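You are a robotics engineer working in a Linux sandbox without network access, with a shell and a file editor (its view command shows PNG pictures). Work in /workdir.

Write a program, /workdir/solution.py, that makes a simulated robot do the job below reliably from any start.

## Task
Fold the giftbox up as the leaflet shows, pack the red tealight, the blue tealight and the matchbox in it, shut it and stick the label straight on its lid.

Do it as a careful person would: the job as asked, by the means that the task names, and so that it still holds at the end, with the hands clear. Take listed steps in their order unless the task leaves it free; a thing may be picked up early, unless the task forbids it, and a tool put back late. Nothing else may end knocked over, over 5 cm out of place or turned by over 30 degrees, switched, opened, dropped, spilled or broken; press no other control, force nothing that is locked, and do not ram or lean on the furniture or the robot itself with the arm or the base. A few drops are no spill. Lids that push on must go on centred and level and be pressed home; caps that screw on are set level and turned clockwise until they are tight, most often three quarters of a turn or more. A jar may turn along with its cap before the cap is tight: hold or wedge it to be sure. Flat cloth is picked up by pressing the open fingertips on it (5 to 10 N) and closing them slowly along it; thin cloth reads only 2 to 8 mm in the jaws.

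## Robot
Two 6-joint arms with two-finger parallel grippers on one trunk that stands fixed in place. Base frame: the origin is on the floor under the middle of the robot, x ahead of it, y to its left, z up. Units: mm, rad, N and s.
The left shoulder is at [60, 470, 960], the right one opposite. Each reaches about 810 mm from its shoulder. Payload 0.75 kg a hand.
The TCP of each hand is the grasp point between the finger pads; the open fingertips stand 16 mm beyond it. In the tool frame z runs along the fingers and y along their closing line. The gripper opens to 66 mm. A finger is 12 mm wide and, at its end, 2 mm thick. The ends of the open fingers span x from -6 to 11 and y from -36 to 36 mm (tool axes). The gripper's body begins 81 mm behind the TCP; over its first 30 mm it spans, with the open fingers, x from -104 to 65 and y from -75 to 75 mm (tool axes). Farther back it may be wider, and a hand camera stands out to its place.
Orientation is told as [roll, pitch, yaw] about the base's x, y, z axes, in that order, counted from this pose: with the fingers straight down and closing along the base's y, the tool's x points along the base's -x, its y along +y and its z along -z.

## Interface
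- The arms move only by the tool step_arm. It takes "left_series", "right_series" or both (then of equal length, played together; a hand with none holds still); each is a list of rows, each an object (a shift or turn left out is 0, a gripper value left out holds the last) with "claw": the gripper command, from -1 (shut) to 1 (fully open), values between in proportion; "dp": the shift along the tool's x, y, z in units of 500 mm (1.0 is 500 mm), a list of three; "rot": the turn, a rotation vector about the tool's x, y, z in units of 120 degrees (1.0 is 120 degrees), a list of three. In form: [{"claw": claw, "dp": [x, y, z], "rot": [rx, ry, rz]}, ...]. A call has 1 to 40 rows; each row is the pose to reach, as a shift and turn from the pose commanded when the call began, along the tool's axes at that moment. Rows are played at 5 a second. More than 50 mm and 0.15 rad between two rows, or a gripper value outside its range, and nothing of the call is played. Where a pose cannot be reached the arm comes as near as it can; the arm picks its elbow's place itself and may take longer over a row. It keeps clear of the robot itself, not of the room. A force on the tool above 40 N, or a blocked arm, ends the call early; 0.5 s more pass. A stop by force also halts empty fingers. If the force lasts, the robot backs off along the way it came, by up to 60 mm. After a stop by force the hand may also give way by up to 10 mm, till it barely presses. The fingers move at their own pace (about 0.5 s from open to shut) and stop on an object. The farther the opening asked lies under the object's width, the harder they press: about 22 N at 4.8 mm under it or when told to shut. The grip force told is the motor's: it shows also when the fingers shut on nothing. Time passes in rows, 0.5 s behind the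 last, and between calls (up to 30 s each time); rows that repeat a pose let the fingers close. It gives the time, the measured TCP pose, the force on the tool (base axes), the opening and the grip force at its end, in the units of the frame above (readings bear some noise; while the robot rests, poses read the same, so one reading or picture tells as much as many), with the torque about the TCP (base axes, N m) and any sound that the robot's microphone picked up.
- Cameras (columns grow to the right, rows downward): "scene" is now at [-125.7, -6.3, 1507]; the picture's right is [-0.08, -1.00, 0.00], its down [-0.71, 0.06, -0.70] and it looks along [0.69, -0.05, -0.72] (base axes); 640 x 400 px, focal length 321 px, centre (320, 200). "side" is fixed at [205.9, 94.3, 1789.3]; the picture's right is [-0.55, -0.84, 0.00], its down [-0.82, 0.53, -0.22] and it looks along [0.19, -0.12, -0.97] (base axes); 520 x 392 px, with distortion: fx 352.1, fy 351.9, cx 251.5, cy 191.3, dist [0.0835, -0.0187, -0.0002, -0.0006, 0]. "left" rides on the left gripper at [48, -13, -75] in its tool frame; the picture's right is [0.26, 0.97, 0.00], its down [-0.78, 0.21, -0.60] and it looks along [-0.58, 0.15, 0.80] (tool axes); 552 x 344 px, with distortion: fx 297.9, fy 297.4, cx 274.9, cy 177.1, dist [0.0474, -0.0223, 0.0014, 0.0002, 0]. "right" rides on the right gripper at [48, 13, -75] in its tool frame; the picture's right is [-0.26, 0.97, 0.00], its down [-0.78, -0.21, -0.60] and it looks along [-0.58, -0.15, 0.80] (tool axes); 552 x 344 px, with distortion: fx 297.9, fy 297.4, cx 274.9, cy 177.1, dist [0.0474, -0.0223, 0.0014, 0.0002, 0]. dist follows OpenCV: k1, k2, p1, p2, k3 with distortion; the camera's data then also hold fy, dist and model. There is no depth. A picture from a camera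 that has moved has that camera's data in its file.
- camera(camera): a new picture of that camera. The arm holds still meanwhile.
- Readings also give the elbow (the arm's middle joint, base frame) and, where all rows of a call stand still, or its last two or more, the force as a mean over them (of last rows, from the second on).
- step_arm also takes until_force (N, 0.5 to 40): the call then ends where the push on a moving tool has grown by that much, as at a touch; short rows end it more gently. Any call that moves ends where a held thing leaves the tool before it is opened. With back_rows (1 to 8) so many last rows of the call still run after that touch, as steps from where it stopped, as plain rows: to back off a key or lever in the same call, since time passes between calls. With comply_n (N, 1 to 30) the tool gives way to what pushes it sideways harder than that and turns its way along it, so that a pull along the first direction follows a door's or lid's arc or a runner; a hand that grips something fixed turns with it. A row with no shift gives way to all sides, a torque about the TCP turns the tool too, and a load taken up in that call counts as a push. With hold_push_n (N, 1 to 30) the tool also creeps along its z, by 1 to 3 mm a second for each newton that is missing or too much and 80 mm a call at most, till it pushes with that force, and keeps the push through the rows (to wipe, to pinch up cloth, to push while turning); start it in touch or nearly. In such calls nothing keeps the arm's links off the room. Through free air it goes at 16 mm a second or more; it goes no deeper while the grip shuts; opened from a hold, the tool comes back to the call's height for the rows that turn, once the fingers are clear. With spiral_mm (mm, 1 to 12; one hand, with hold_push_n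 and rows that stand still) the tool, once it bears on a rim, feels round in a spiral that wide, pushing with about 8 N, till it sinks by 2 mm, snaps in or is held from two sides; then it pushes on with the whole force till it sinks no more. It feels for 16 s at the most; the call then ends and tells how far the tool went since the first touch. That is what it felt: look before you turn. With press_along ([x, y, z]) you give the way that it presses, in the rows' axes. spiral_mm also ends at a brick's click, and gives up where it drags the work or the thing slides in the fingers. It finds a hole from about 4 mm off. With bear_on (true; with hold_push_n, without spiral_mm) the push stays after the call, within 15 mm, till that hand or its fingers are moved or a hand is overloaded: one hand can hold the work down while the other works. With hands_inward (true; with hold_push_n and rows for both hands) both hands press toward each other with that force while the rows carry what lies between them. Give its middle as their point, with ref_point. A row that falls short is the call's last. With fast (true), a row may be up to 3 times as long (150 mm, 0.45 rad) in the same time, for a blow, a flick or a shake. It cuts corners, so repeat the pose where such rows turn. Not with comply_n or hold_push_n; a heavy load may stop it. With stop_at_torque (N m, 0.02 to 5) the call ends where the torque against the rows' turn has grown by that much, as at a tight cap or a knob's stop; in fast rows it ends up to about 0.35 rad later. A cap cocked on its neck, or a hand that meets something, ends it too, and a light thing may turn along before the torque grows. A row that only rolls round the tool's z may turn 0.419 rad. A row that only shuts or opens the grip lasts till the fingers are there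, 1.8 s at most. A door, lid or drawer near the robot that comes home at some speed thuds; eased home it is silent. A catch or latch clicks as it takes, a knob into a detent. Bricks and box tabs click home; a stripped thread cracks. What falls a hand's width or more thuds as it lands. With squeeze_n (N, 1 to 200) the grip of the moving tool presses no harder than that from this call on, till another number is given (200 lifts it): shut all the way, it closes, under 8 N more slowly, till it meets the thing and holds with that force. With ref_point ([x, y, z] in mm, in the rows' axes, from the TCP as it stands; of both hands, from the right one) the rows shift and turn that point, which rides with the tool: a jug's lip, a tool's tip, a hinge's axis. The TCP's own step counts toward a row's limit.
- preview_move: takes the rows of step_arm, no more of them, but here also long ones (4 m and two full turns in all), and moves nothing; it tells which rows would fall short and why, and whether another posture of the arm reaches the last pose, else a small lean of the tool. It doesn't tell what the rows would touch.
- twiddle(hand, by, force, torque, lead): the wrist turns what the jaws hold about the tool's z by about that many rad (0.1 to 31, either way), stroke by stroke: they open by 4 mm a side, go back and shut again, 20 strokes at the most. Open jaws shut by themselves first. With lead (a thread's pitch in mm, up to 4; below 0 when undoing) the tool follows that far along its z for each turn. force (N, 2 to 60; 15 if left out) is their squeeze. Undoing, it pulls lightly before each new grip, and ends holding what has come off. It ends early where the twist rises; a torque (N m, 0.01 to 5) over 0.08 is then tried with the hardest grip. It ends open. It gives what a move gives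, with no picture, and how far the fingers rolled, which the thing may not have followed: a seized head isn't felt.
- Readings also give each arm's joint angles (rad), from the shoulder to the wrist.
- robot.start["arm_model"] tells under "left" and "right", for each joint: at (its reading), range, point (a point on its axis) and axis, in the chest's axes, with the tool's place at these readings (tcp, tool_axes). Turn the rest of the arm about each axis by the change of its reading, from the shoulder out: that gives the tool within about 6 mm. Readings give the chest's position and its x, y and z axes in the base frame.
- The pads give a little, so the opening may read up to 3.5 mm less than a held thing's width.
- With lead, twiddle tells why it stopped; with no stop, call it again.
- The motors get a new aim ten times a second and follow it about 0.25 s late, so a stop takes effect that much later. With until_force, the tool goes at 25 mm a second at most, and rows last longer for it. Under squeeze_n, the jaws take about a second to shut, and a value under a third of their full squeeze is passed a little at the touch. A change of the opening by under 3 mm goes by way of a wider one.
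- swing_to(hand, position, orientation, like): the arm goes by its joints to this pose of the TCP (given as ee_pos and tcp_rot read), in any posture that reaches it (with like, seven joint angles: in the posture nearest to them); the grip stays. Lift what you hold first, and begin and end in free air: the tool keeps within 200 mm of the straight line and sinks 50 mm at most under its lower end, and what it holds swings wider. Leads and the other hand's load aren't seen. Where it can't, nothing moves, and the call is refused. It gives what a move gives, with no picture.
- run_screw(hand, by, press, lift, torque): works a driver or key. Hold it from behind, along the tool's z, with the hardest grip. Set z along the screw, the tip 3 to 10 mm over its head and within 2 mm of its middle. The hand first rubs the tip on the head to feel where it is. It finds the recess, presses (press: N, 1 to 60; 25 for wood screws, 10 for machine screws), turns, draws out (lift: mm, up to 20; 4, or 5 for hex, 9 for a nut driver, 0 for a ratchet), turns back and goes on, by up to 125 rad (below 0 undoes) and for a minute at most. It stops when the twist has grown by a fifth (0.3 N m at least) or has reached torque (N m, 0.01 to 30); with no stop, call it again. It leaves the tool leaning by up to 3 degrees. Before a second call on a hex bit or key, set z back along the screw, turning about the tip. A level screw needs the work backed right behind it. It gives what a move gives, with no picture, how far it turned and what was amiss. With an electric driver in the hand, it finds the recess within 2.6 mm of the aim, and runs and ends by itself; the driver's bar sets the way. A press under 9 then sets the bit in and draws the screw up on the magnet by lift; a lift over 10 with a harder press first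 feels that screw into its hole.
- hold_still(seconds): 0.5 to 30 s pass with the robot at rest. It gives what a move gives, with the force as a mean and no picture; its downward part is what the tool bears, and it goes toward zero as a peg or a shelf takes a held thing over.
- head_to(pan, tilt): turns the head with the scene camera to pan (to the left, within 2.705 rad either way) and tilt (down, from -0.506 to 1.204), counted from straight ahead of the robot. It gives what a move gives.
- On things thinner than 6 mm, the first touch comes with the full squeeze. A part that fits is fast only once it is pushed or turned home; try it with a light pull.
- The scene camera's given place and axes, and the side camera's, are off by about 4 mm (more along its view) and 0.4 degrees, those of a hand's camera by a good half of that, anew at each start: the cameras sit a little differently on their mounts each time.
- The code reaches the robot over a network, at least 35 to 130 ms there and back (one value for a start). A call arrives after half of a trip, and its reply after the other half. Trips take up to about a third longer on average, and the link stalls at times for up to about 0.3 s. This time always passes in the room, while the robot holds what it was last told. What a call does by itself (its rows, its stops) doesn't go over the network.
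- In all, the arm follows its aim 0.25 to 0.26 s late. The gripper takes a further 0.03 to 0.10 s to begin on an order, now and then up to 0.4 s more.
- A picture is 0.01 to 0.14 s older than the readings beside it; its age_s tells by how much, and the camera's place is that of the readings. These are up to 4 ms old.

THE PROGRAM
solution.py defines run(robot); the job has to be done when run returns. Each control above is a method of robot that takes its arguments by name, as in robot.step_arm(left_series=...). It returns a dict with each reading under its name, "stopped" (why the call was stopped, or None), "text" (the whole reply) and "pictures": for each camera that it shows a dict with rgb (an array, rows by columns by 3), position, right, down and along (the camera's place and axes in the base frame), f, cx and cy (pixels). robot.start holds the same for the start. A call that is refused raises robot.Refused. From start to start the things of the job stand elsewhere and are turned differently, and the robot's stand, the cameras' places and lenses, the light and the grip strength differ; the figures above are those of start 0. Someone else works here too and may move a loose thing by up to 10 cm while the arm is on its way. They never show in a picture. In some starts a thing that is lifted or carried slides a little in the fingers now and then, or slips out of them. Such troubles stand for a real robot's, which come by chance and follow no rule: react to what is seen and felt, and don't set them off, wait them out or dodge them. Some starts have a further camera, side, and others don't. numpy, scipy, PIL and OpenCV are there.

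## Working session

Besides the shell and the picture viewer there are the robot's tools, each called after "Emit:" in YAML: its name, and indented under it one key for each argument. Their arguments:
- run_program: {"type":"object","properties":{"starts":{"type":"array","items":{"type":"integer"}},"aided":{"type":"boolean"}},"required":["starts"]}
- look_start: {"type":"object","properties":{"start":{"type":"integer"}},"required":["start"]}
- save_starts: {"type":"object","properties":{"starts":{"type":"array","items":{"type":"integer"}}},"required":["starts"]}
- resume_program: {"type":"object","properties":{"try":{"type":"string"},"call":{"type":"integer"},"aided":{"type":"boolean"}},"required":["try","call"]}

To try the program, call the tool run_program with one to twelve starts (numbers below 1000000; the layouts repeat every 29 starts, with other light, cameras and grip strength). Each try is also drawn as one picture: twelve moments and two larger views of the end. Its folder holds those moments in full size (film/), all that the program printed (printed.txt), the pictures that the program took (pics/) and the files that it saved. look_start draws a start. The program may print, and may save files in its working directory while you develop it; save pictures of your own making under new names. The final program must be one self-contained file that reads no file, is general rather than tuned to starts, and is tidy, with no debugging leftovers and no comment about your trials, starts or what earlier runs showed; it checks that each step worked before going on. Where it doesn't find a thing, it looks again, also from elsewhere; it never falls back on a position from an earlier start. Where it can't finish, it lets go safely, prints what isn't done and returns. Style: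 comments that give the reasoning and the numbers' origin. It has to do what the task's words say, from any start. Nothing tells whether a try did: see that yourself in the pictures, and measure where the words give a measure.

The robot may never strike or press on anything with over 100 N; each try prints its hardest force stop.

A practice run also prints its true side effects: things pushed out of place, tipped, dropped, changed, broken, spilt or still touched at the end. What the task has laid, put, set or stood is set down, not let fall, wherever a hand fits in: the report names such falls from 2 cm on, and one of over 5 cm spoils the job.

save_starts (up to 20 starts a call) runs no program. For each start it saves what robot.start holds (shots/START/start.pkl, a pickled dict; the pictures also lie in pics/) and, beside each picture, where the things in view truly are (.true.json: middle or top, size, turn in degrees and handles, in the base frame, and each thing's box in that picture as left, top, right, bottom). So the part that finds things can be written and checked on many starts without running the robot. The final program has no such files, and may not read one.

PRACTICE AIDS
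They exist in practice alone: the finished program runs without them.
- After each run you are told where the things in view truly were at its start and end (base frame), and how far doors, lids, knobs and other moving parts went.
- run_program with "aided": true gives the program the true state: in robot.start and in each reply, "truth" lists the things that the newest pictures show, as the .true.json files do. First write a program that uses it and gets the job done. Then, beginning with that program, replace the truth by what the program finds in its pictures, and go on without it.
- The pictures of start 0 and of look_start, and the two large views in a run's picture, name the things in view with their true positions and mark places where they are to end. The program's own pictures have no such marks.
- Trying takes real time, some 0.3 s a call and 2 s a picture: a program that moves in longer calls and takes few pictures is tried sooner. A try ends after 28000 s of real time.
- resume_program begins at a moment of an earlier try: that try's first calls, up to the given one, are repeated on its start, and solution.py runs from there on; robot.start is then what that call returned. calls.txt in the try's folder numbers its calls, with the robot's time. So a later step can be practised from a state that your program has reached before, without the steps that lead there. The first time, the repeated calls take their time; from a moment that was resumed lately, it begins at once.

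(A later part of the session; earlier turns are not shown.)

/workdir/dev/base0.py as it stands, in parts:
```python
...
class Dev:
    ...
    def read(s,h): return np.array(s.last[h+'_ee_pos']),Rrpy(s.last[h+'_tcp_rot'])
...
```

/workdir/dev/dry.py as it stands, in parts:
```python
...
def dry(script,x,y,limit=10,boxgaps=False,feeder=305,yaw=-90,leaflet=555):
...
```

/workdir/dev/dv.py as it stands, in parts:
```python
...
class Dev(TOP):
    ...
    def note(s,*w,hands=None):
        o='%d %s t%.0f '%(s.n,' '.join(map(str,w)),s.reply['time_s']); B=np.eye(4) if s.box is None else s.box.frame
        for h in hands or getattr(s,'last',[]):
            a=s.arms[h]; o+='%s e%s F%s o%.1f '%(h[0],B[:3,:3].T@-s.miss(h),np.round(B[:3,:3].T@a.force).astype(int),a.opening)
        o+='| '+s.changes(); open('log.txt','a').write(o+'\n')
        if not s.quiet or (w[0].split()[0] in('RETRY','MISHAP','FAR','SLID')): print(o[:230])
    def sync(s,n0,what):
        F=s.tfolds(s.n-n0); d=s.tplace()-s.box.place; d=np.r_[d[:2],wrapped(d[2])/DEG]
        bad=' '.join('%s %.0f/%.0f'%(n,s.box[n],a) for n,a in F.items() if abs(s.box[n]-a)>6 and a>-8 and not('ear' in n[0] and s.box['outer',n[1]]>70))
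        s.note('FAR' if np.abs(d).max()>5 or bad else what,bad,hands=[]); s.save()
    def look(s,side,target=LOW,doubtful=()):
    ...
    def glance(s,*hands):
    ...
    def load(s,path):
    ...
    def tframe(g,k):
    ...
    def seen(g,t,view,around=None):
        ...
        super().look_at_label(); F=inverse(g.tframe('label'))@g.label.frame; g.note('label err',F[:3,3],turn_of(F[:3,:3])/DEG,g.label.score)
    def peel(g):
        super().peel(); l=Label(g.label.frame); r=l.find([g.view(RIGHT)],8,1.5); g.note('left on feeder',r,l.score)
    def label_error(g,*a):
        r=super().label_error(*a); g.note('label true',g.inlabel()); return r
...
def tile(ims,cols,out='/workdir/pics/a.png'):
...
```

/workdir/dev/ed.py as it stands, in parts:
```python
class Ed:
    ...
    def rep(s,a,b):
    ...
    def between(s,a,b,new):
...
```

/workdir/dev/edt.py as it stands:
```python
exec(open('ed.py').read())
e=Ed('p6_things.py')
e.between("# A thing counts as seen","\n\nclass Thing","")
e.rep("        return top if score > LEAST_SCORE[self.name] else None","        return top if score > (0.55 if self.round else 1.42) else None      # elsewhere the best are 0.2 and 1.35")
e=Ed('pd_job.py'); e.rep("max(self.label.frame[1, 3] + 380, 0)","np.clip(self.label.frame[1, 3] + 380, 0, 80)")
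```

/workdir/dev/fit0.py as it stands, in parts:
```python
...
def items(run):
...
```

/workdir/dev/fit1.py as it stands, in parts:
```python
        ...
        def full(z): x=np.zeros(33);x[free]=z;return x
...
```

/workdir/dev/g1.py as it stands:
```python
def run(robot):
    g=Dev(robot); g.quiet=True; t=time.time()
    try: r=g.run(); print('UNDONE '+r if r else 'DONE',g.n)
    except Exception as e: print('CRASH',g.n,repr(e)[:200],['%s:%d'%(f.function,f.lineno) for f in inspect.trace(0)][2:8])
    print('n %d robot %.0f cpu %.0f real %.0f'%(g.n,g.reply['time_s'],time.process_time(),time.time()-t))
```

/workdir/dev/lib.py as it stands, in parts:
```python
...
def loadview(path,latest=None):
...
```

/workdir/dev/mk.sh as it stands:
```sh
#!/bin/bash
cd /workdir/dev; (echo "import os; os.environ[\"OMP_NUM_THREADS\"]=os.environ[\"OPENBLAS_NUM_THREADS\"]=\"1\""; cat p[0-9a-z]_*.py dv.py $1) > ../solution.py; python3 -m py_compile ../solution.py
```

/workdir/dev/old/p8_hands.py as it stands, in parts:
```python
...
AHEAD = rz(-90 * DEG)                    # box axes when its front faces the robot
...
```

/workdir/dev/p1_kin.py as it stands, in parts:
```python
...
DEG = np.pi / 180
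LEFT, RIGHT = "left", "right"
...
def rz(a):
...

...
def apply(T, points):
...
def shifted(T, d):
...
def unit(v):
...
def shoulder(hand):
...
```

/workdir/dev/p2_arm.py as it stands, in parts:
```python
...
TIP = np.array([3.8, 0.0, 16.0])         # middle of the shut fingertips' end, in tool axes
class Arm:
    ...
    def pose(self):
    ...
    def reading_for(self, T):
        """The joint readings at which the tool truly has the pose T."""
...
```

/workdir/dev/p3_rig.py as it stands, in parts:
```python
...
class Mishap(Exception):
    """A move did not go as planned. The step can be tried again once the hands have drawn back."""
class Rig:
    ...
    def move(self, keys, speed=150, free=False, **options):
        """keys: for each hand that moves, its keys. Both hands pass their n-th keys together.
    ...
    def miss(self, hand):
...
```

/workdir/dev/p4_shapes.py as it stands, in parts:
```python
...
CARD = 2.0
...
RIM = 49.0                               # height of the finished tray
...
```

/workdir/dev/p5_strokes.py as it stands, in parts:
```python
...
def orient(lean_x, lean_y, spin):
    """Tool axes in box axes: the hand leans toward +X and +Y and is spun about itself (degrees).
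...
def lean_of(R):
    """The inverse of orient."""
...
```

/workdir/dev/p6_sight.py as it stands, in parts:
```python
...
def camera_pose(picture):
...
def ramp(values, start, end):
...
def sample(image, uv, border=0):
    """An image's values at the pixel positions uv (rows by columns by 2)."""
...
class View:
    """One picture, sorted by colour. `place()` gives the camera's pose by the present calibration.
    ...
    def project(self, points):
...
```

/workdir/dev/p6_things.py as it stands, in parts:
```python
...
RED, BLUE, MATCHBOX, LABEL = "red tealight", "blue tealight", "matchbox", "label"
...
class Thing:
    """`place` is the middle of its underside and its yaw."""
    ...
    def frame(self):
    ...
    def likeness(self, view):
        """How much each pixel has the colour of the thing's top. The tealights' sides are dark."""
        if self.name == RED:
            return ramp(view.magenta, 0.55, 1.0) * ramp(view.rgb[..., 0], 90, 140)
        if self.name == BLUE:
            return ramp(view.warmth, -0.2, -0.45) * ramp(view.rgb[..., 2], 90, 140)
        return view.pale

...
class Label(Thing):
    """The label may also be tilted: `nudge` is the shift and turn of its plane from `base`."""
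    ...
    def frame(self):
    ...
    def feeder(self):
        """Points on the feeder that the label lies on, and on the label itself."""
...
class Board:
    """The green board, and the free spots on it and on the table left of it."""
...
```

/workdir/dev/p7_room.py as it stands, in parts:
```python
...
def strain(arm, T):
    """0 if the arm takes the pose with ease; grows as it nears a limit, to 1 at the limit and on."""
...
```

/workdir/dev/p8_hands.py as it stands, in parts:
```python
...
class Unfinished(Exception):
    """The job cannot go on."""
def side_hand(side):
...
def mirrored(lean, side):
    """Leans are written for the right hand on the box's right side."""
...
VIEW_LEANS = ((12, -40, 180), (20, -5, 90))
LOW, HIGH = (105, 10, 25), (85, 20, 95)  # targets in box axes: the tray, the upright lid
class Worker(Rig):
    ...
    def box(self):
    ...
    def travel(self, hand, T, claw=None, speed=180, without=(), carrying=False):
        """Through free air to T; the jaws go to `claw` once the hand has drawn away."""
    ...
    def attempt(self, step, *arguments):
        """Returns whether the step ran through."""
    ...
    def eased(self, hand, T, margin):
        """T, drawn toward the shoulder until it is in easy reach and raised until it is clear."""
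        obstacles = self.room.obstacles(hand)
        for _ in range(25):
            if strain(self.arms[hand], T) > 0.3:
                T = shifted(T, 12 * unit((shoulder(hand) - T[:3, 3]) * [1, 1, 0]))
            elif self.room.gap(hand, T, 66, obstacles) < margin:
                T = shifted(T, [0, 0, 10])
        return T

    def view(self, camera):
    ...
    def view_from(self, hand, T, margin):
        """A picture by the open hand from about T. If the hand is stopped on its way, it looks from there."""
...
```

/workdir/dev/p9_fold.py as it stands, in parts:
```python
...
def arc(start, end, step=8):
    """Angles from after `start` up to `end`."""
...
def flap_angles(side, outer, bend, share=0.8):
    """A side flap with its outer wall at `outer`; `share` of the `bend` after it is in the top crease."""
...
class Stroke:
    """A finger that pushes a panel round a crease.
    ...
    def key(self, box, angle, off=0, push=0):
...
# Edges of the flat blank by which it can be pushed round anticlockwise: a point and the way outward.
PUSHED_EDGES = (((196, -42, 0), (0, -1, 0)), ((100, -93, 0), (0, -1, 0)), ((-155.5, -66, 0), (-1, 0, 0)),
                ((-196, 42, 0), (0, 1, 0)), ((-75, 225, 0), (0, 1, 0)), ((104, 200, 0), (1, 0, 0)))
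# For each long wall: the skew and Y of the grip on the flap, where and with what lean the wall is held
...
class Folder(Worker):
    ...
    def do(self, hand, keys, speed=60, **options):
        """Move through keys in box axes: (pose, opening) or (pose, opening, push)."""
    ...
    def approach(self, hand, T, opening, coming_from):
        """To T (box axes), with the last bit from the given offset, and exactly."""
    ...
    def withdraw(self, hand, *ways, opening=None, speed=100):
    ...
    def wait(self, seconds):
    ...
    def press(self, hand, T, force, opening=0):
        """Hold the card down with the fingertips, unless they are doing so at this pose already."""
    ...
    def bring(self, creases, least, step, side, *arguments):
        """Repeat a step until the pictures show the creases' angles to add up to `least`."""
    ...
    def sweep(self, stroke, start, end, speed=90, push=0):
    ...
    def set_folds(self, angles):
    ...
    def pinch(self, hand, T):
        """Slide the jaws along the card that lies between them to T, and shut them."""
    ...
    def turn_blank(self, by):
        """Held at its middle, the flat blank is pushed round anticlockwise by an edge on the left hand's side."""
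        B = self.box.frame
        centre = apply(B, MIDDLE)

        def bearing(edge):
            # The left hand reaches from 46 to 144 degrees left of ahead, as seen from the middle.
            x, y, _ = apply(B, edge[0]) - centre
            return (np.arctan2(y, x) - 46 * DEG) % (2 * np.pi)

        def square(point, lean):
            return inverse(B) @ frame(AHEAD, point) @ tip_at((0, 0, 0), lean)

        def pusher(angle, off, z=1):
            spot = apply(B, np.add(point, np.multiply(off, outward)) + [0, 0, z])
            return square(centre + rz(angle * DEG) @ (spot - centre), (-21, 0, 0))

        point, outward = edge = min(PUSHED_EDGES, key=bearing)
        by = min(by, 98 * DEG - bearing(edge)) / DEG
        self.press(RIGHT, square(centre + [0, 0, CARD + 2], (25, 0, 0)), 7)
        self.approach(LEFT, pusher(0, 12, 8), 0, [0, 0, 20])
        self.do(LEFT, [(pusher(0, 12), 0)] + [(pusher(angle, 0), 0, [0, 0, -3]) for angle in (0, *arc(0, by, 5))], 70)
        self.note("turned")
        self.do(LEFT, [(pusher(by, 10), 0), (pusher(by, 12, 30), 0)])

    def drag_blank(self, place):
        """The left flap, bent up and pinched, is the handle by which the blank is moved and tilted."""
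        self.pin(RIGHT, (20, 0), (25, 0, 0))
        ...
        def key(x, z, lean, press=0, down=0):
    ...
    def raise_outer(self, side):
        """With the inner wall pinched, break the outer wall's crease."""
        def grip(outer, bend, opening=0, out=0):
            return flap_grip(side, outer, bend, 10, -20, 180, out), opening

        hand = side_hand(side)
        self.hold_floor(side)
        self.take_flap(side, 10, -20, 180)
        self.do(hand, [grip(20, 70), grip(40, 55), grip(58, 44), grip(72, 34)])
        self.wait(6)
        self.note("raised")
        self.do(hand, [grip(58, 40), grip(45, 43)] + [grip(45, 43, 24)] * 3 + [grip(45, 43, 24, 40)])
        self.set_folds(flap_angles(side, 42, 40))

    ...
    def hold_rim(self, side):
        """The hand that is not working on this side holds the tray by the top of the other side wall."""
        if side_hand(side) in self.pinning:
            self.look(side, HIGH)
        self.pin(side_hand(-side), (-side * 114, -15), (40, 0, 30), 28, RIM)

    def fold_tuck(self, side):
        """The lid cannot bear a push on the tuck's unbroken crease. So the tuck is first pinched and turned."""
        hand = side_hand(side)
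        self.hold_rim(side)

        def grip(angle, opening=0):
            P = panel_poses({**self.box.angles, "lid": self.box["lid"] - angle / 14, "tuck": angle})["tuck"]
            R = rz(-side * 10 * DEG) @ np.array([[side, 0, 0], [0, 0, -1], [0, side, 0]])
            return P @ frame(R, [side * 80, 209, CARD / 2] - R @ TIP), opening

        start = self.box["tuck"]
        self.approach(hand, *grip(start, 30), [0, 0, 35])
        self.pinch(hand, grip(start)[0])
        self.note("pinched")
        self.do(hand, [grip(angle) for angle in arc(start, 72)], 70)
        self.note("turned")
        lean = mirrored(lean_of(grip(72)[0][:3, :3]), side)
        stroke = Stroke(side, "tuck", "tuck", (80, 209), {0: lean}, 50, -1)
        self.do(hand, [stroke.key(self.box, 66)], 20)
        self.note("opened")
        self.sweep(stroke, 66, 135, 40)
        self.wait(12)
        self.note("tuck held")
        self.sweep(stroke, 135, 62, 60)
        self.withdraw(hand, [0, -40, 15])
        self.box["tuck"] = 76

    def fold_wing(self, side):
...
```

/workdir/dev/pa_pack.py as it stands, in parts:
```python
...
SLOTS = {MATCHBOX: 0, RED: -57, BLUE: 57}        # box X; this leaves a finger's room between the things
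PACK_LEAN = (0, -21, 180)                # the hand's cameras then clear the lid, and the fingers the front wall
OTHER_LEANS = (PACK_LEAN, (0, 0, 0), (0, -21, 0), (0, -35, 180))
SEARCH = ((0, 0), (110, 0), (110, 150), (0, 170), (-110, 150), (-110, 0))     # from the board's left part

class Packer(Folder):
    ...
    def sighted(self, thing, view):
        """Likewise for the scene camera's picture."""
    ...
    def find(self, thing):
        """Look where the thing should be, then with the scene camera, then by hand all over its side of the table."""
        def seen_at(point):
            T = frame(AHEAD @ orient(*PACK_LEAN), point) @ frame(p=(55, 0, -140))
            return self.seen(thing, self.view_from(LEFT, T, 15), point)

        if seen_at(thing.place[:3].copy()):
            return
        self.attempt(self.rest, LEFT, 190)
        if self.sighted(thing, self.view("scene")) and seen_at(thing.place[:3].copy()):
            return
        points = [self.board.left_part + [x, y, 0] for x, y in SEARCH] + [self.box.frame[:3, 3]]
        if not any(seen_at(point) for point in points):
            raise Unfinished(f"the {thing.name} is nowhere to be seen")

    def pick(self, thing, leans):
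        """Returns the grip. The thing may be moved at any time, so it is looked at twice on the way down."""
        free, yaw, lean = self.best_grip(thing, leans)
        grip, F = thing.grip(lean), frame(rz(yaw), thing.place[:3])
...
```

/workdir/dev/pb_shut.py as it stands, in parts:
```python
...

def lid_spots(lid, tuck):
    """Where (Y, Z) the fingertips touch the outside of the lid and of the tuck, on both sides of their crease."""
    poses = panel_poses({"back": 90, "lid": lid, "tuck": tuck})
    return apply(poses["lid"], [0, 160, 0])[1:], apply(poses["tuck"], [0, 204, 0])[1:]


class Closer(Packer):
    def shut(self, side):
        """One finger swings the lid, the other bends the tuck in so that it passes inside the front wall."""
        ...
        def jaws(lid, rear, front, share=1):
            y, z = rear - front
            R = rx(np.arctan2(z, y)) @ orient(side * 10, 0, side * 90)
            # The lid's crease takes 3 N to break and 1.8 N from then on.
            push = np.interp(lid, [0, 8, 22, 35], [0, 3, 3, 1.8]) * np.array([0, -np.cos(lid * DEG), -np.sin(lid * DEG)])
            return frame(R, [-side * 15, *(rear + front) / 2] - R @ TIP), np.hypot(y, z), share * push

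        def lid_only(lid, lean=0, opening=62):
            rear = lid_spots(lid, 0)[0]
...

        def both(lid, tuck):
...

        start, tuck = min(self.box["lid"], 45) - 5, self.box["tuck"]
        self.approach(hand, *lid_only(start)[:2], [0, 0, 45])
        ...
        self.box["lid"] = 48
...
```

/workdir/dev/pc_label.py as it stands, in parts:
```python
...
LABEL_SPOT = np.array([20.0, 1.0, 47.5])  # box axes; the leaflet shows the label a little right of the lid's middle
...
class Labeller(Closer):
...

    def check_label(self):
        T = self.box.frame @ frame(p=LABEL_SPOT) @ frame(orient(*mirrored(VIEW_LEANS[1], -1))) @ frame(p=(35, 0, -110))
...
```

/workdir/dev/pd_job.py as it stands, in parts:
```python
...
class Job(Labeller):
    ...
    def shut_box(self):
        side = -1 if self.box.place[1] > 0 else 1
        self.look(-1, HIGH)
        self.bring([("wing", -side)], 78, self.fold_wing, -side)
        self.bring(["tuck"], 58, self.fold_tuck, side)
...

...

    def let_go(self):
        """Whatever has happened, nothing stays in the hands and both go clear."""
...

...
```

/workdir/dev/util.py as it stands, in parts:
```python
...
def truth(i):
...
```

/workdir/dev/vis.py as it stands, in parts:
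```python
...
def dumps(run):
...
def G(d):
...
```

View /workdir/start0/pics/000_side.png

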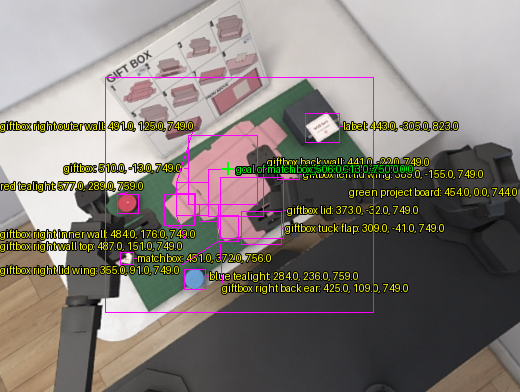

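```bash
cd /workdir/dev; cat > e1.py <<'E'
exec(open('ed.py').read())
Ed('p8_hands.py').rep('''        """T, drawn toward the shoulder until it is in easy reach and raised until it is clear."""
        obstacles = self.room.obstacles(hand)
        for _ in range(25):
            if strain(self.arms[hand], T) > 0.3:
                T = shifted(T, 12 * unit((shoulder(hand) - T[:3, 3]) * [1, 1, 0]))
''','''        """T, drawn toward the shoulder as long as that eases the reach, and raised until it is clear."""
        arm, obstacles = self.arms[hand], self.room.obstacles(hand)
        for _ in range(25):
            way = (shoulder(hand) - T[:3, 3]) * [1, 1, 0]
            nearer = shifted(T, 12 * unit(way))
            if np.linalg.norm(way) > 330 and strain(arm, T) > max(0.3, strain(arm, nearer) + 0.03):
                T = nearer
''')
Ed('pa_pack.py').between('''        def seen_at(point):''','''            raise Unfinished(f"the {thing.name} is nowhere''','''        def seen_at(point):
            poses = [frame(AHEAD @ rz(by * DEG) @ orient(*PACK_LEAN), point) @ frame(p=(55, 0, -140))
                     for by in (0, 40, -40, 90, -90, 180)]
            T = min(poses, key=lambda pose: max(0.3, strain(self.arms[LEFT], pose)))
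            return self.seen(thing, self.view_from(LEFT, T, 15), point)

        last = thing.place[:3].copy()
        if seen_at(last):
            return
        self.attempt(self.rest, LEFT, 190)
        if self.sighted(thing, self.view("scene")) and seen_at(thing.place[:3].copy()):
            return
        points = ([last + [x, y, 0] for x, y in NEARBY] + [self.box.frame[:3, 3]]
                  + [self.board.left_part + [x, y, 0] for x, y in SEARCH])
        if not any(seen_at(point) for point in points):
''')
Ed('pa_pack.py').rep('''SEARCH = (''','''NEARBY = ((50, 50), (50, -50), (-50, -50), (-50, 50))                          # from where a thing was last
SEARCH = (''')
f=Ed('p9_fold.py')
f.rep('''PUSHED_EDGES = (((196, -42, 0), (0, -1, 0)), ((100, -93, 0), (0, -1, 0)), ((-155.5, -66, 0), (-1, 0, 0)),
                ((-196, 42, 0), (0, 1, 0)), ((-75, 225, 0), (0, 1, 0)), ((104, 200, 0), (1, 0, 0)))''',
'''PUSHED_EDGES = (((192, -42, 0), (0, -1, 0)), ((100, -93, 0), (0, -1, 0)), ((-155.5, -60, 0), (-1, 0, 0)),
                ((-196, 42, 0), (0, 1, 0)), ((-70, 225, 0), (0, 1, 0)), ((104, 194, 0), (1, 0, 0)))''')
f.between('''        self.press(RIGHT, square(centre + [0, 0, CARD + 2]''','''        self.note("turned")
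        self.do(LEFT, [(pusher(by, 10)''','''        self.press(RIGHT, square(centre + [0, 0, CARD + 2], (25, 0, 0)), 7)
        # The soft arm would yield to the push, and the blank would drift toward the feeder.
        self.move({RIGHT: [(self.arms[RIGHT].goal, None, np.array([0, 5, -7]))]})
        self.approach(LEFT, pusher(0, 12, 8), 0, [0, 0, 20])
        # The fingertip slides on the mat; 5 N toward the edge overcome that friction and keep it from slipping off.
        self.do(LEFT, [(pusher(0, 12), 0), (pusher(0, 8), 0, [0, 0, -3])]
                + [(pusher(angle, 0), 0, rz(angle * DEG) @ outward * -5 - [0, 0, 3]) for angle in (0, 0, 0, *arc(0, by, 5))], 70)
''')
f.between('''            return P @ frame(R, [side * 80, 209''','''        self.wait(12)
        self.note("tuck held")''','''            return P @ frame(R, [side * 72, 214, CARD / 2] - R @ TIP), opening

        start = min(self.box["tuck"], 40)
        self.approach(hand, *grip(start, 30), [0, 0, 35])
        self.pinch(hand, grip(start)[0])
        self.note("pinched")
        self.do(hand, [grip(angle) for angle in arc(start, 80)], 70)
        self.note("turned")
        # The upper finger keeps pushing while the jaws open, or the tuck would spring back under it.
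        lean = mirrored(lean_of(grip(80)[0][:3, :3]), side)
        stroke = Stroke(side, "tuck", "tuck", (72, 215), {0: lean}, 34, -1)
        self.do(hand, [grip(80) + (stroke.key(self.box, 80, push=2)[2],), stroke.key(self.box, 80, push=3)], 12)
        self.note("opened")
        self.sweep(stroke, 80, 132, 40, push=3)
''')
f.rep('self.sweep(stroke, 135, 62, 60)','self.sweep(stroke, 132, 62, 60)')
f.rep('(-side * 114, -15)','(-side * 115, -15)')
f=Ed('pb_shut.py')
f.rep('''        hand = side_hand(side)
        self.hold_rim(side)
''','''        hand, holder = side_hand(side), side_hand(-side)
''')
f.between('''        start, tuck = min(''',None,'''        if self.box["lid"] < TUCKED:
            self.hold_rim(side)
            start, tuck = min(self.box["lid"], 45) - 5, min(self.box["tuck"], 80)
            self.approach(hand, *lid_only(start)[:2], [0, 0, 45])
            self.do(hand, [lid_only(lid) for lid in arc(start, 48, 5)], 50)
            self.box["lid"] = 48
            self.glance(hand)
            self.do(hand, [both(49, angle) for angle in arc(tuck - 12, 119)], 30)
            self.note("tuck bent")
            self.do(hand, [both(56, 120), both(63, 120), both(70, 117), both(77, 112)], 25)
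            self.note("tuck in")
            self.do(hand, [lid_only(78, 28, 40), lid_only(80, 10, 52)], 30)
            self.note("let go")
            # From here on the push is downward, and a finger on the rim would be in the way of the wing.
            del self.pinning[holder]
            self.withdraw(holder, [0, 0, 0], [-side * 10, 0, 6], [-side * 60, 0, 50], speed=60)
            self.note("holder off")
        else:
            self.approach(hand, *lid_only(TUCKED - 5, 10, 52)[:2], [0, 0, 30])
        self.do(hand, [lid_only(lid, 10, 52) for lid in (84, 90)], 20)
        self.note("down")
        self.do(hand, [lid_only(90, 10, 52)[:2] + ([0, 0, -force],) for force in (5, 10, 12, 12, 12, 0)])
        self.note("pressed")
        short = -self.miss(hand)[2]
        self.withdraw(hand, [0, 0, 50], speed=30)
        self.box["lid"] = self.box["tuck"] = 90
        if short > 3.5:                  # on a shut lid the fingertip ends at its goal or up to 3 mm lower
            raise Mishap("the lid stops short")
''')
f.rep('''def lid_spots''','''TUCKED = 72                              # from this angle of the lid on, the tuck is inside the front wall


def lid_spots''')
f=Ed('pd_job.py')
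f.between('''        self.look(-1, HIGH)
        self.bring([("wing", -side)]''','''    def let_go(self):''','''        self.look(-side, HIGH)
        self.bring([("wing", -side)], 78, self.fold_wing, -side)
        self.bring(["tuck"], 58, self.fold_tuck, side)
        self.bring([("wing", side)], 78, self.fold_wing, side)
        # The last degrees are felt by the finger; the pictures show whether the lid has sprung open again.
        for _ in range(4):
            home = self.attempt(self.shut, side)
            self.look(1, LOW, ["lid"])
            self.look(-1, LOW, ["lid"])
            self.note("ok shut" if home and self.box["lid"] > TUCKED else "RETRY shut", self.box["lid"])
            if home and self.box["lid"] > TUCKED:
                return
        raise Unfinished("the lid does not stay shut")

    def label_box(self):
        """A label that the jaws have missed is still on the feeder, and is taken at the next go."""
        for _ in range(4):
            if self.attempt(self.peel):
                self.attempt(self.stick)
                error = self.label_on_lid()
                self.note("final label", error)
                if error is not None:
                    break
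        else:
            raise Unfinished("the label is not to be seen on the lid")
        if np.abs(error[0]).max() > 12 or abs(error[1]) > 8 * DEG:
            raise Unfinished("the label does not lie straight in its place")

''')
f=Ed('pc_label.py')
f.between('''    def check_label(self):''',None,'''    def label_on_lid(self):
        T = self.box.frame @ frame(p=LABEL_SPOT) @ frame(orient(*mirrored(VIEW_LEANS[1], -1))) @ frame(p=(35, 0, -110))
        self.travel(LEFT, self.eased(LEFT, T, 20), 1)
        return self.label_error(frame(p=LABEL_SPOT), 70, 2)
''')
f=Ed('dv.py')
f.rep("if abs(s.box[n]-a)>6 and a>-8 and not(","if abs(s.box[n]-a)>(14 if n[0] in('top','inner') or n in('lid','tuck') else 8) and a>-8 and not(")
f.rep("    def peel(g):\n        super().peel(); l=Label(g.label.frame); r=l.find([g.view(RIGHT)],8,1.5); g.note('left on feeder',r,l.score)\n","")
f.rep("print(o[:230])","print(re.sub(r' [lr] e\\[.*\\| ',' | ',o)[:150])")
E
cat ed.py; python3 e1.py; grep -n "side = -1 if" -A3 pd_job.py; grep -ln "def script" *.py | tail -3; ls -t *.py | head -12
```

```text
class Ed:
    def __init__(s,f): s.f='/workdir/dev/'+f; s.s=open(s.f).read()
    def rep(s,a,b):
        assert s.s.count(a)==1,(a,s.s.count(a)); s.s=s.s.replace(a,b); open(s.f,'w').write(s.s); return s
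    def between(s,a,b,new):
        i=s.s.index(a); j=s.s.index(b,i+1) if b else len(s.s); s.s=s.s[:i]+new+s.s[j:]; open(s.f,'w').write(s.s); return s
94:        side = -1 if self.box.place[1] > 0 else 1
95-        self.look(-side, HIGH)
96-        self.bring([("wing", -side)], 78, self.fold_wing, -side)
97-        self.bring(["tuck"], 58, self.fold_tuck, side)
dv.py
pc_label.py
pd_job.py
pb_shut.py
p9_fold.py
pa_pack.py
p8_hands.py
e1.py
t2.py
t1.py
t8.py
t9.py
```

```bash
cd /workdir/dev; cat > t3.py <<'E'
exec(open('/workdir/dev/dry.py').read())
def script(g):
    g.set_folds({'front':90,'back':90}); 
    for s in(-1,1): g.set_folds({**flap_angles(s,90,180),('front ear',s):90,('back ear',s):90})
    side = -1 if g.box.place[1] > 0 else 1
    g.look(-side,HIGH); g.fold_wing(-side); g.look(-side,HIGH); g.fold_tuck(side); g.look(side,HIGH); g.fold_wing(side); g.look(side,HIGH)
    g.miss=lambda h:np.zeros(3)
    g.shut(side); g.look(1); g.look(-1); g.shut(side); g.look(1); g.look(-1)
for x,y in((378,-5),(378,10),(380,80),(425,-5),(425,10),(425,85)): dry(script,x,y,feeder=320)
E
python3 t3.py; cat > t4.py <<'E'
exec(open('/workdir/dev/vis.py').read())
ims=[]
for n in (66,70):
    d=loadview('/workdir/runs/099_start24/view_%03d.pkl'%n); ims.append(d['pic']['rgb'][:,:,::-1].copy()); print(d['arms'][LEFT].pose[:3,3],{k:t.place for k,t in d['things'].items()})
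tile(ims,2)
E
python3 t4.py
```

```text
(378, -5) time 220 cpu 4 fold_wing:475 l deck 8; fold_wing:478 l deck 7; fold_wing:479 l deck 8; fold_wing:475 r deck 8; fold_wing:478 r deck 7; fold_wing:479 r deck 8
(378, 10) time 220 cpu 6 fold_wing:475 r deck 8; fold_wing:478 r deck 7; fold_wing:479 r deck 8; fold_wing:475 l deck 8; fold_wing:478 l deck 7; fold_wing:479 l deck 8
(380, 80) time 220 cpu 6 fold_wing:475 r deck 10; fold_wing:478 r deck 9; fold_wing:479 r deck 9; fold_wing:475 l deck 10; fold_wing:478 l deck 9; fold_wing:479 l deck 9
[546.4 252.  835.9] {'matchbox': array([359. , 432. , 740. ,   3.1]), 'red tealight': array([558., 378., 748.,   0.]), 'blue tealight': array([558., 255., 748.,   0.])}
[551.8 252.1 835.4] {'matchbox': array([359. , 432. , 740. ,   3.1]), 'red tealight': array([558., 378., 748.,   0.]), 'blue tealight': array([562., 259., 748.,   0.])}Traceback (most recent call last):
  File "/workdir/dev/t3.py", line 9, in <module>
    for x,y in((378,-5),(378,10),(380,80),(425,-5),(425,10),(425,85)): dry(script,x,y,feeder=320)
                                                                       ~~~^^^^^^^^^^^^^^^^^^^^^^^
  File "<string>", line 43, in dry
  File "/workdir/dev/t3.py", line 8, in script
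    g.shut(side); g.look(1); g.look(-1); g.shut(side); g.look(1); g.look(-1)
    ~~~~~~^^^^^^
  File "/workdir/dev/pb_shut.py", line 36, in shut
    self.approach(hand, *lid_only(start)[:2], [0, 0, 45])
    ~~~~~~~~~~~~~^^^^^^^^^^^^^^^^^^^^^^^^^^^^^^^^^^^^^^^^
  File "/workdir/dev/p9_fold.py", line 112, in approach
    self.travel(hand, self.box.frame @ shifted(T, coming_from), claw_for(opening))
    ~~~~~~~~~~~^^^^^^^^^^^^^^^^^^^^^^^^^^^^^^^^^^^^^^^^^^^^^^^^^^^^^^^^^^^^^^^^^^^
  File "/workdir/dev/p8_hands.py", line 54, in travel
    raise Mishap("out of reach")
devsol.Mishap: out of reach
```

View /workdir/pics/a.png

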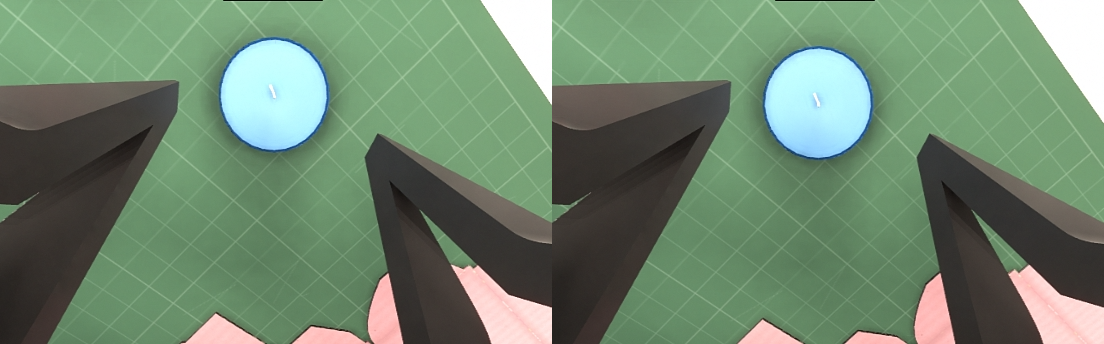

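```bash
cd /workdir/dev; cat > t3.py <<'E'
exec(open('/workdir/dev/dry.py').read())
def script(g):
    g.set_folds({'front':90,'back':90}); 
    for s in(-1,1): g.set_folds({**flap_angles(s,90,180),('front ear',s):90,('back ear',s):90})
    side = -1 if g.box.place[1] > 0 else 1
    g.look(-side,HIGH); g.fold_wing(-side); g.look(-side,HIGH); g.fold_tuck(side); g.look(side,HIGH); g.fold_wing(side); g.look(side,HIGH)
    g.miss=lambda h:np.zeros(3)
    tr=g.travel
    def travel(hand,T,*a,**k):
        q=g.arms[hand].reading_for(T)
        if strain(g.arms[hand],T)>.7: print('   ',hand,np.round(q,2).tolist(),T[:3,3])
        return tr(hand,T,*a,**k)
    g.travel=travel
    g.attempt(g.shut,side); g.look(1); g.look(-1); g.attempt(g.shut,side); g.look(1); g.look(-1)
for x,y in((410,0),(420,0),(425,-5),(425,10),(425,85)): dry(script,x,y,feeder=320,leaflet=660)
E
python3 t3.py; grep -h " offset" ../runs/099*/log.txt | awk '$1==9' | grep -o "board \[[^]]*\] \[[^]]*\]" | tr '\n' ' '
```

```text
    right [0.88, 1.11, 0.2, 0.11, 1.7, -0.67] [431.8  16.  924.1]
(410, 0) time 218 cpu 4 shut:36 r strain -6
    right [0.87, 1.11, 0.2, 0.11, 1.7, -0.68] [441.8  16.  924.1]
('MISHAP', 'shut', Mishap('out of reach'))
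    right [0.87, 1.11, 0.2, 0.11, 1.7, -0.68] [441.8  16.  924.1]
('MISHAP', 'shut', Mishap('out of reach'))
(420, 0) time 190 cpu 6 
    right [0.86, 1.11, 0.2, 0.11, 1.7, -0.69] [446.8  11.  924.1]
('MISHAP', 'shut', Mishap('out of reach'))
    right [0.86, 1.11, 0.2, 0.11, 1.7, -0.69] [446.8  11.  924.1]
('MISHAP', 'shut', Mishap('out of reach'))
(425, -5) time 191 cpu 6 
    left [0.85, 1.11, 0.2, 0.12, 1.71, -0.7] [446.8  -6.  924.1]
('MISHAP', 'shut', Mishap('out of reach'))
    left [0.85, 1.11, 0.2, 0.12, 1.71, -0.7] [446.8  -6.  924.1]
('MISHAP', 'shut', Mishap('out of reach'))
(425, 10) time 190 cpu 7 
(425, 85) time 218 cpu 7 
board [ 288. -380.] [636. 394.] board [ 324. -368.] [666. 394.] board [ 210. -380.] [528. 382.] board [ 228. -392.] [540. 382.] 
```

```bash
cd /workdir/dev; cat > t4.py <<'E'
exec(open('/workdir/dev/vis.py').read())
rows=[]
for run in sorted(glob.glob('/workdir/runs/099*')):
    R=[]
    for f in dumps(run.split('/')[-1]):
        d=pickle.load(open(f,'rb'))
        if d['cam']!='left' or not({'pick','find'}&set(d['where'])): continue
        d=loadview(f); g=G(d); v=d['view']
        for name,ch in((BLUE,v.warmth),(RED,v.magenta)):
            if name in g.truth and g.truth[name]['n']>=d['n']:
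                F=g.tframe(name); P=apply(F,np.c_[20*np.c_[np.cos(np.arange(12)*.52),np.sin(np.arange(12)*.52)],np.full(12,22)])
                uv=v.project(P)
                if (uv>0).all() and (uv<[550,340]).all():
                    x=sample(ch,uv[None])[0]; b=sample(v.rgb.max(2),uv[None])[0]
                    if b.min()>100: R.append((name,np.median(x)))
        w=cv2.blur(v.warmth,(15,15))[(cv2.erode((v.rgb.min(2)>120).astype(np.uint8),np.ones((15,15)))>0)&(cv2.blur(v.warmth,(15,15))>-.25)]
        if len(w)>500: R.append(('white',np.percentile(w,3)))
    print(run[-7:],*['%s %.2f..%.2f'%(k[:5],min(a),max(a)) for k in(BLUE,RED,'white') for a in[[x for n,x in R if n==k]] if a])
E
python3 t4.py
```

```text
_start0 blue  -0.68..-0.61 red t 1.14..1.20 white 0.00..0.05
start11 blue  -0.70..-0.61 red t 1.18..1.41 white 0.02..0.23
start17 blue  -0.72..-0.58 red t 1.15..1.40 white -0.00..0.09
start18 blue  -0.65..-0.57 red t 1.14..1.33 white -0.02..0.27
_start2 blue  -0.63..-0.56 red t 1.14..1.40 white -0.08..0.07
start23 blue  -0.66..-0.57 red t 0.98..1.18 white -0.00..0.30
start24 blue  -0.58..-0.33 red t 1.09..1.26 white -0.02..0.32
start25 blue  -0.61..-0.45 red t 1.10..1.36 white 0.13..0.21
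start28 blue  -0.62..-0.53 red t 1.14..1.16 white -0.03..0.17
_start6 blue  -0.50..-0.50 red t 1.23..1.34 white 0.09..0.37
_start7 blue  -0.60..-0.48 red t 1.12..1.16 white -0.04..0.16
_start8 blue  -0.50..-0.48 red t 1.15..1.35 white 0.03..0.21
```

```bash
cd /workdir/dev; cat > e2.py <<'E'
exec(open('ed.py').read())
Ed('p6_things.py').rep('ramp(view.warmth, -0.2, -0.45)','ramp(view.warmth, -0.1, -0.28)')
f=Ed('pb_shut.py')
f.rep("orient(side * 10, 0, side * 90)","orient(side * np.interp(lid, [0, 48], [30, 10]), 0, side * 90)")
f.rep("            y, z = rear - front\n","            y, z = rear - front\n            # To reach over the upright lid, the hand leans toward its shoulder.\n")
E
python3 e2.py; python3 - <<'E'
import json,glob
for s in range(29):
    T={}
    for f in glob.glob('/workdir/shots/%d/pics/*.true.json'%s):
        d=json.load(open(f)); d=d if isinstance(d,list) else d.get('things',d)
        for t in d: T[t['name']]=t
    b=T['green project board']; l=T['label']; g=T['giftbox']
    lo=b['centre'][0]-min(b['size'][:2])/2
    print(s,'(%d,%d) yaw %d ->(%d,%d) b%d'%(*g['centre'][:2],g['yaw'],min(max(lo+92,385),420),min(max(l['centre'][1]+380,0),80),lo),end='; ')
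E
cat > t3.py <<'E'
exec(open('/workdir/dev/dry.py').read())
def script(g):
    def A(f,*a): 
        try: f(*a)
        except Mishap as m: print('  MISHAP',f.__name__,a,m,[(x.function,x.lineno) for x in inspect.trace(0)][1:3]); g.pinning.clear()
    g.miss=lambda h:np.zeros(3); g.heard=''
    A(g.crease_flap,-1); A(g.drag_blank,g.box.place.copy())
    for w in('front','back'): A(g.break_wall,-1,w)
    A(g.raise_front,-1); A(g.raise_back,-1)
    for s in(-1,1):
        for n in('back ear','front ear'): A(g.fold_ear,s,n)
    A(g.crease_flap,1)
    for s in(1,-1): A(g.raise_outer,s); A(g.lock_side,s); A(g.press_home,s)
    g.look(1)
    for n in SLOTS:
        t=Thing(n,[0,0,0,0]); A(g.set_down,t,g.box.frame @ frame(p=(SLOTS[n], 2, CARD)),t.grip(PACK_LEAN),RIM+12); g.room.solids.pop(n,None)
    side = -1 if g.box.place[1] > 0 else 1
    g.look(-side,HIGH); A(g.fold_wing,-side); A(g.fold_tuck,side); A(g.fold_wing,side)
    A(g.shut,side); g.look(1); g.look(-1); A(g.shut,side); g.look(1); g.look(-1); A(g.peel); A(g.stick); A(g.label_on_lid)
for a in sys.argv[1:]: x,y=eval(a); dry(script,x,y,feeder=320,leaflet=x+190,limit=4)
E
(python3 t3.py 431,-8 431,10 420,0 >/tmp/a.txt 2>&1 & python3 t3.py 376,-8 376,90 431,90 > /tmp/b.txt 2>&1; wait); echo; cat /tmp/a.txt /tmp/b.txt | cut -c1-900
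```

```text
0 (510,-13) yaw 98 ->(385,75) b279; 
  MISHAP set_down (<devsol.Thing object at 0x7f402e85fd90>, array([[  0.,   1.,   0., 433.],
       [ -1.,   0.,   0., -65.],
       [  0.,   0.,   1., 750.],
       [  0.,   0.,   0.,   1.]]), array([[ 0. ,  1. ,  0. , -0. ],
       [ 0.9, -0. ,  0.4, -8.2],
       [ 0.4, -0. , -0.9, 21.8],
       [ 0. ,  0. ,  0. ,  1. ]]), 61.0) out of reach [('set_down', 99), ('travel', 54)]
(431, -8) time 919 cpu 36 raise_back:306 l strain -7; raise_back:308 l strain -4; set_down:108 l matchbox 2; set_down:108 l red tealight 2; peel:59 r feeder -1; peel:60 r feeder -3; peel:63 r feeder -3; stick:95 r strain -11; stick:97 r strain -13; stick:106 r strain -15; stick:108 r strain -17; stick:114 r strain -16; stick:116 r strain -16; stick:118 r strain -14
(431, 10) time 936 cpu 37 raise_back:306 l strain -5; raise_back:308 l strain -2; set_down:108 l matchbox 2; set_down:108 l red tealight 2; set_down:99 l strain 2; set_down:102 l strain -2; set_down:103 l strain -3; set_down:105 l strain -3; set_down:108 l blue tealight 2; set_down:108 l strain -1; peel:59 r feeder -1; peel:60 r feeder -3; peel:63 r feeder -3; stick:95 r strain -13; stick:97 r strain -15; stick:106 r strain -17; stick:108 r strain -18; stick:114 r strain -18; stick:116 r strain -18; stick:118 r strain -16
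(420, 0) time 928 cpu 31 raise_back:306 l strain -2; raise_back:308 l strain 0; set_down:108 l matchbox 2; set_down:108 l red tealight 2; set_down:99 l strain -0; set_down:102 l strain -4; set_down:103 l strain -5; set_down:105 l strain -5; set_down:108 l blue tealight 2; set_down:108 l strain -3; attempt:80 l strain 3; peel:59 r feeder -1; peel:60 r feeder -3; peel:63 r feeder -3; stick:95 r strain -15; stick:97 r strain -17; stick:106 r strain -19; stick:108 r strain -20; stick:114 r strain -20; stick:116 r strain -20; stick:118 r strain -17
(376, -8) time 928 cpu 35 raise_front:292 l deck -3; raise_front:293 l deck 1; set_down:108 l matchbox 2; set_down:108 l red tealight 2; set_down:102 l strain 2; set_down:103 l strain 1; set_down:105 l strain 1; set_down:108 l blue tealight 2; set_down:108 l strain 3; peel:59 r feeder -1; peel:60 r feeder -3; peel:63 r feeder -3; stick:95 r strain -26; stick:97 r strain -28; stick:106 r strain -29; stick:108 r strain -30; stick:114 r strain -30; stick:116 r strain -30; stick:118 r strain -27
(376, 90) time 937 cpu 38 raise_front:292 l deck -3; raise_front:293 l deck 1; raise_front:294 l strain 4; lock_side:394 l strain 4; set_down:108 l matchbox 2; set_down:108 l red tealight 2; set_down:108 l blue tealight 2; peel:59 r feeder -1; peel:60 r feeder -3; peel:63 r feeder -3; stick:95 r strain -38; stick:97 r strain -39; stick:106 r strain -40; stick:108 r strain -41; stick:114 r strain -41; stick:116 r strain -41; stick:118 r strain -40
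  MISHAP break_wall (-1, 'back') out of reach [('break_wall', 277), ('pin', 136)]
(431, 90) time 901 cpu 35 crease_flap:225 r strain 0; hold_blank:213 r strain -1; hold_blank:213 r floor 1; raise_back:306 l strain -1; raise_back:308 l strain 1; hold_floor:335 r strain 5; fold_ear:345 r strain -1; fold_ear:346 r strain 3; lock_side:394 l strain 5; set_down:108 l matchbox 2; set_down:108 l red tealight 2; set_down:108 l blue tealight 2; peel:59 r feeder -1; peel:60 r feeder -3; peel:63 r feeder -3; stick:95 r strain -18; stick:97 r strain -21; stick:106 r strain -23; stick:108 r strain -25; stick:114 r strain -25; stick:116 r strain -25; stick:118 r strain -24Traceback (most recent call last):
  File "<stdin>", line 7, in <module>
KeyError: 'green project board'
```

```bash
cd /workdir/dev; cat > t5.py <<'E'
exec(open('/workdir/dev/lib.py').read())
for s in range(29):
    st=pickle.load(open('/workdir/shots/%d/start.pkl'%s,'rb')); p=st['pictures']['scene']; v=View(p,lambda:camera_pose(p))
    b=Board(v); import json
    T={}
    for f in glob.glob('/workdir/shots/%d/pics/*.true.json'%s):
        d=json.load(open(f)); d=d if isinstance(d,list) else d.get('things',d)
        for t in d: T[t['name']]=t
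    l=T.get('label',{'centre':[0,999]}); g=T['giftbox']
    print(s,'(%d,%d) y%d ->(%d,%d)'%(*g['centre'][:2],g['yaw'],np.clip(b.low[0]+92,385,420),np.clip(l['centre'][1]+380,0,80)),end='; ')
E
python3 t5.py
```

```text
0 (510,-13) y98 ->(385,75); 1 (323,53) y-96 ->(385,53); 2 (333,-27) y-90 ->(385,48); 3 (334,-14) y-90 ->(385,61); 4 (339,-50) y-90 ->(385,25); 5 (437,17) y-91 ->(414,80); 6 (289,0) y-90 ->(385,75); 7 (289,-100) y-90 ->(385,0); 8 (389,-100) y-90 ->(385,0); 9 (339,-50) y-90 ->(385,25); 10 (339,-50) y-90 ->(385,25); 11 (335,-98) y-90 ->(385,0); 12 (390,16) y-90 ->(385,80); 13 (386,-19) y-90 ->(385,56); 14 (287,65) y-105 ->(385,75); 15 (385,-52) y-90 ->(385,24); 16 (320,-92) y-102 ->(385,25); 17 (386,-76) y-90 ->(385,0); 18 (389,-50) y-90 ->(385,25); 19 (387,-24) y-90 ->(385,51); 20 (389,0) y-90 ->(385,75); 21 (334,14) y-90 ->(385,80); 22 (385,-64) y-90 ->(385,11); 23 (386,-73) y-89 ->(385,2); 24 (392,-21) y-90 ->(416,80); 25 (332,-121) y-90 ->(385,0); 26 (382,11) y-89 ->(385,80); 27 (368,-37) y-90 ->(385,25); 28 (289,0) y-90 ->(385,75); 
```

```bash
cd /workdir/dev; ./mk.sh g1.py
```

```text
(no output)
```

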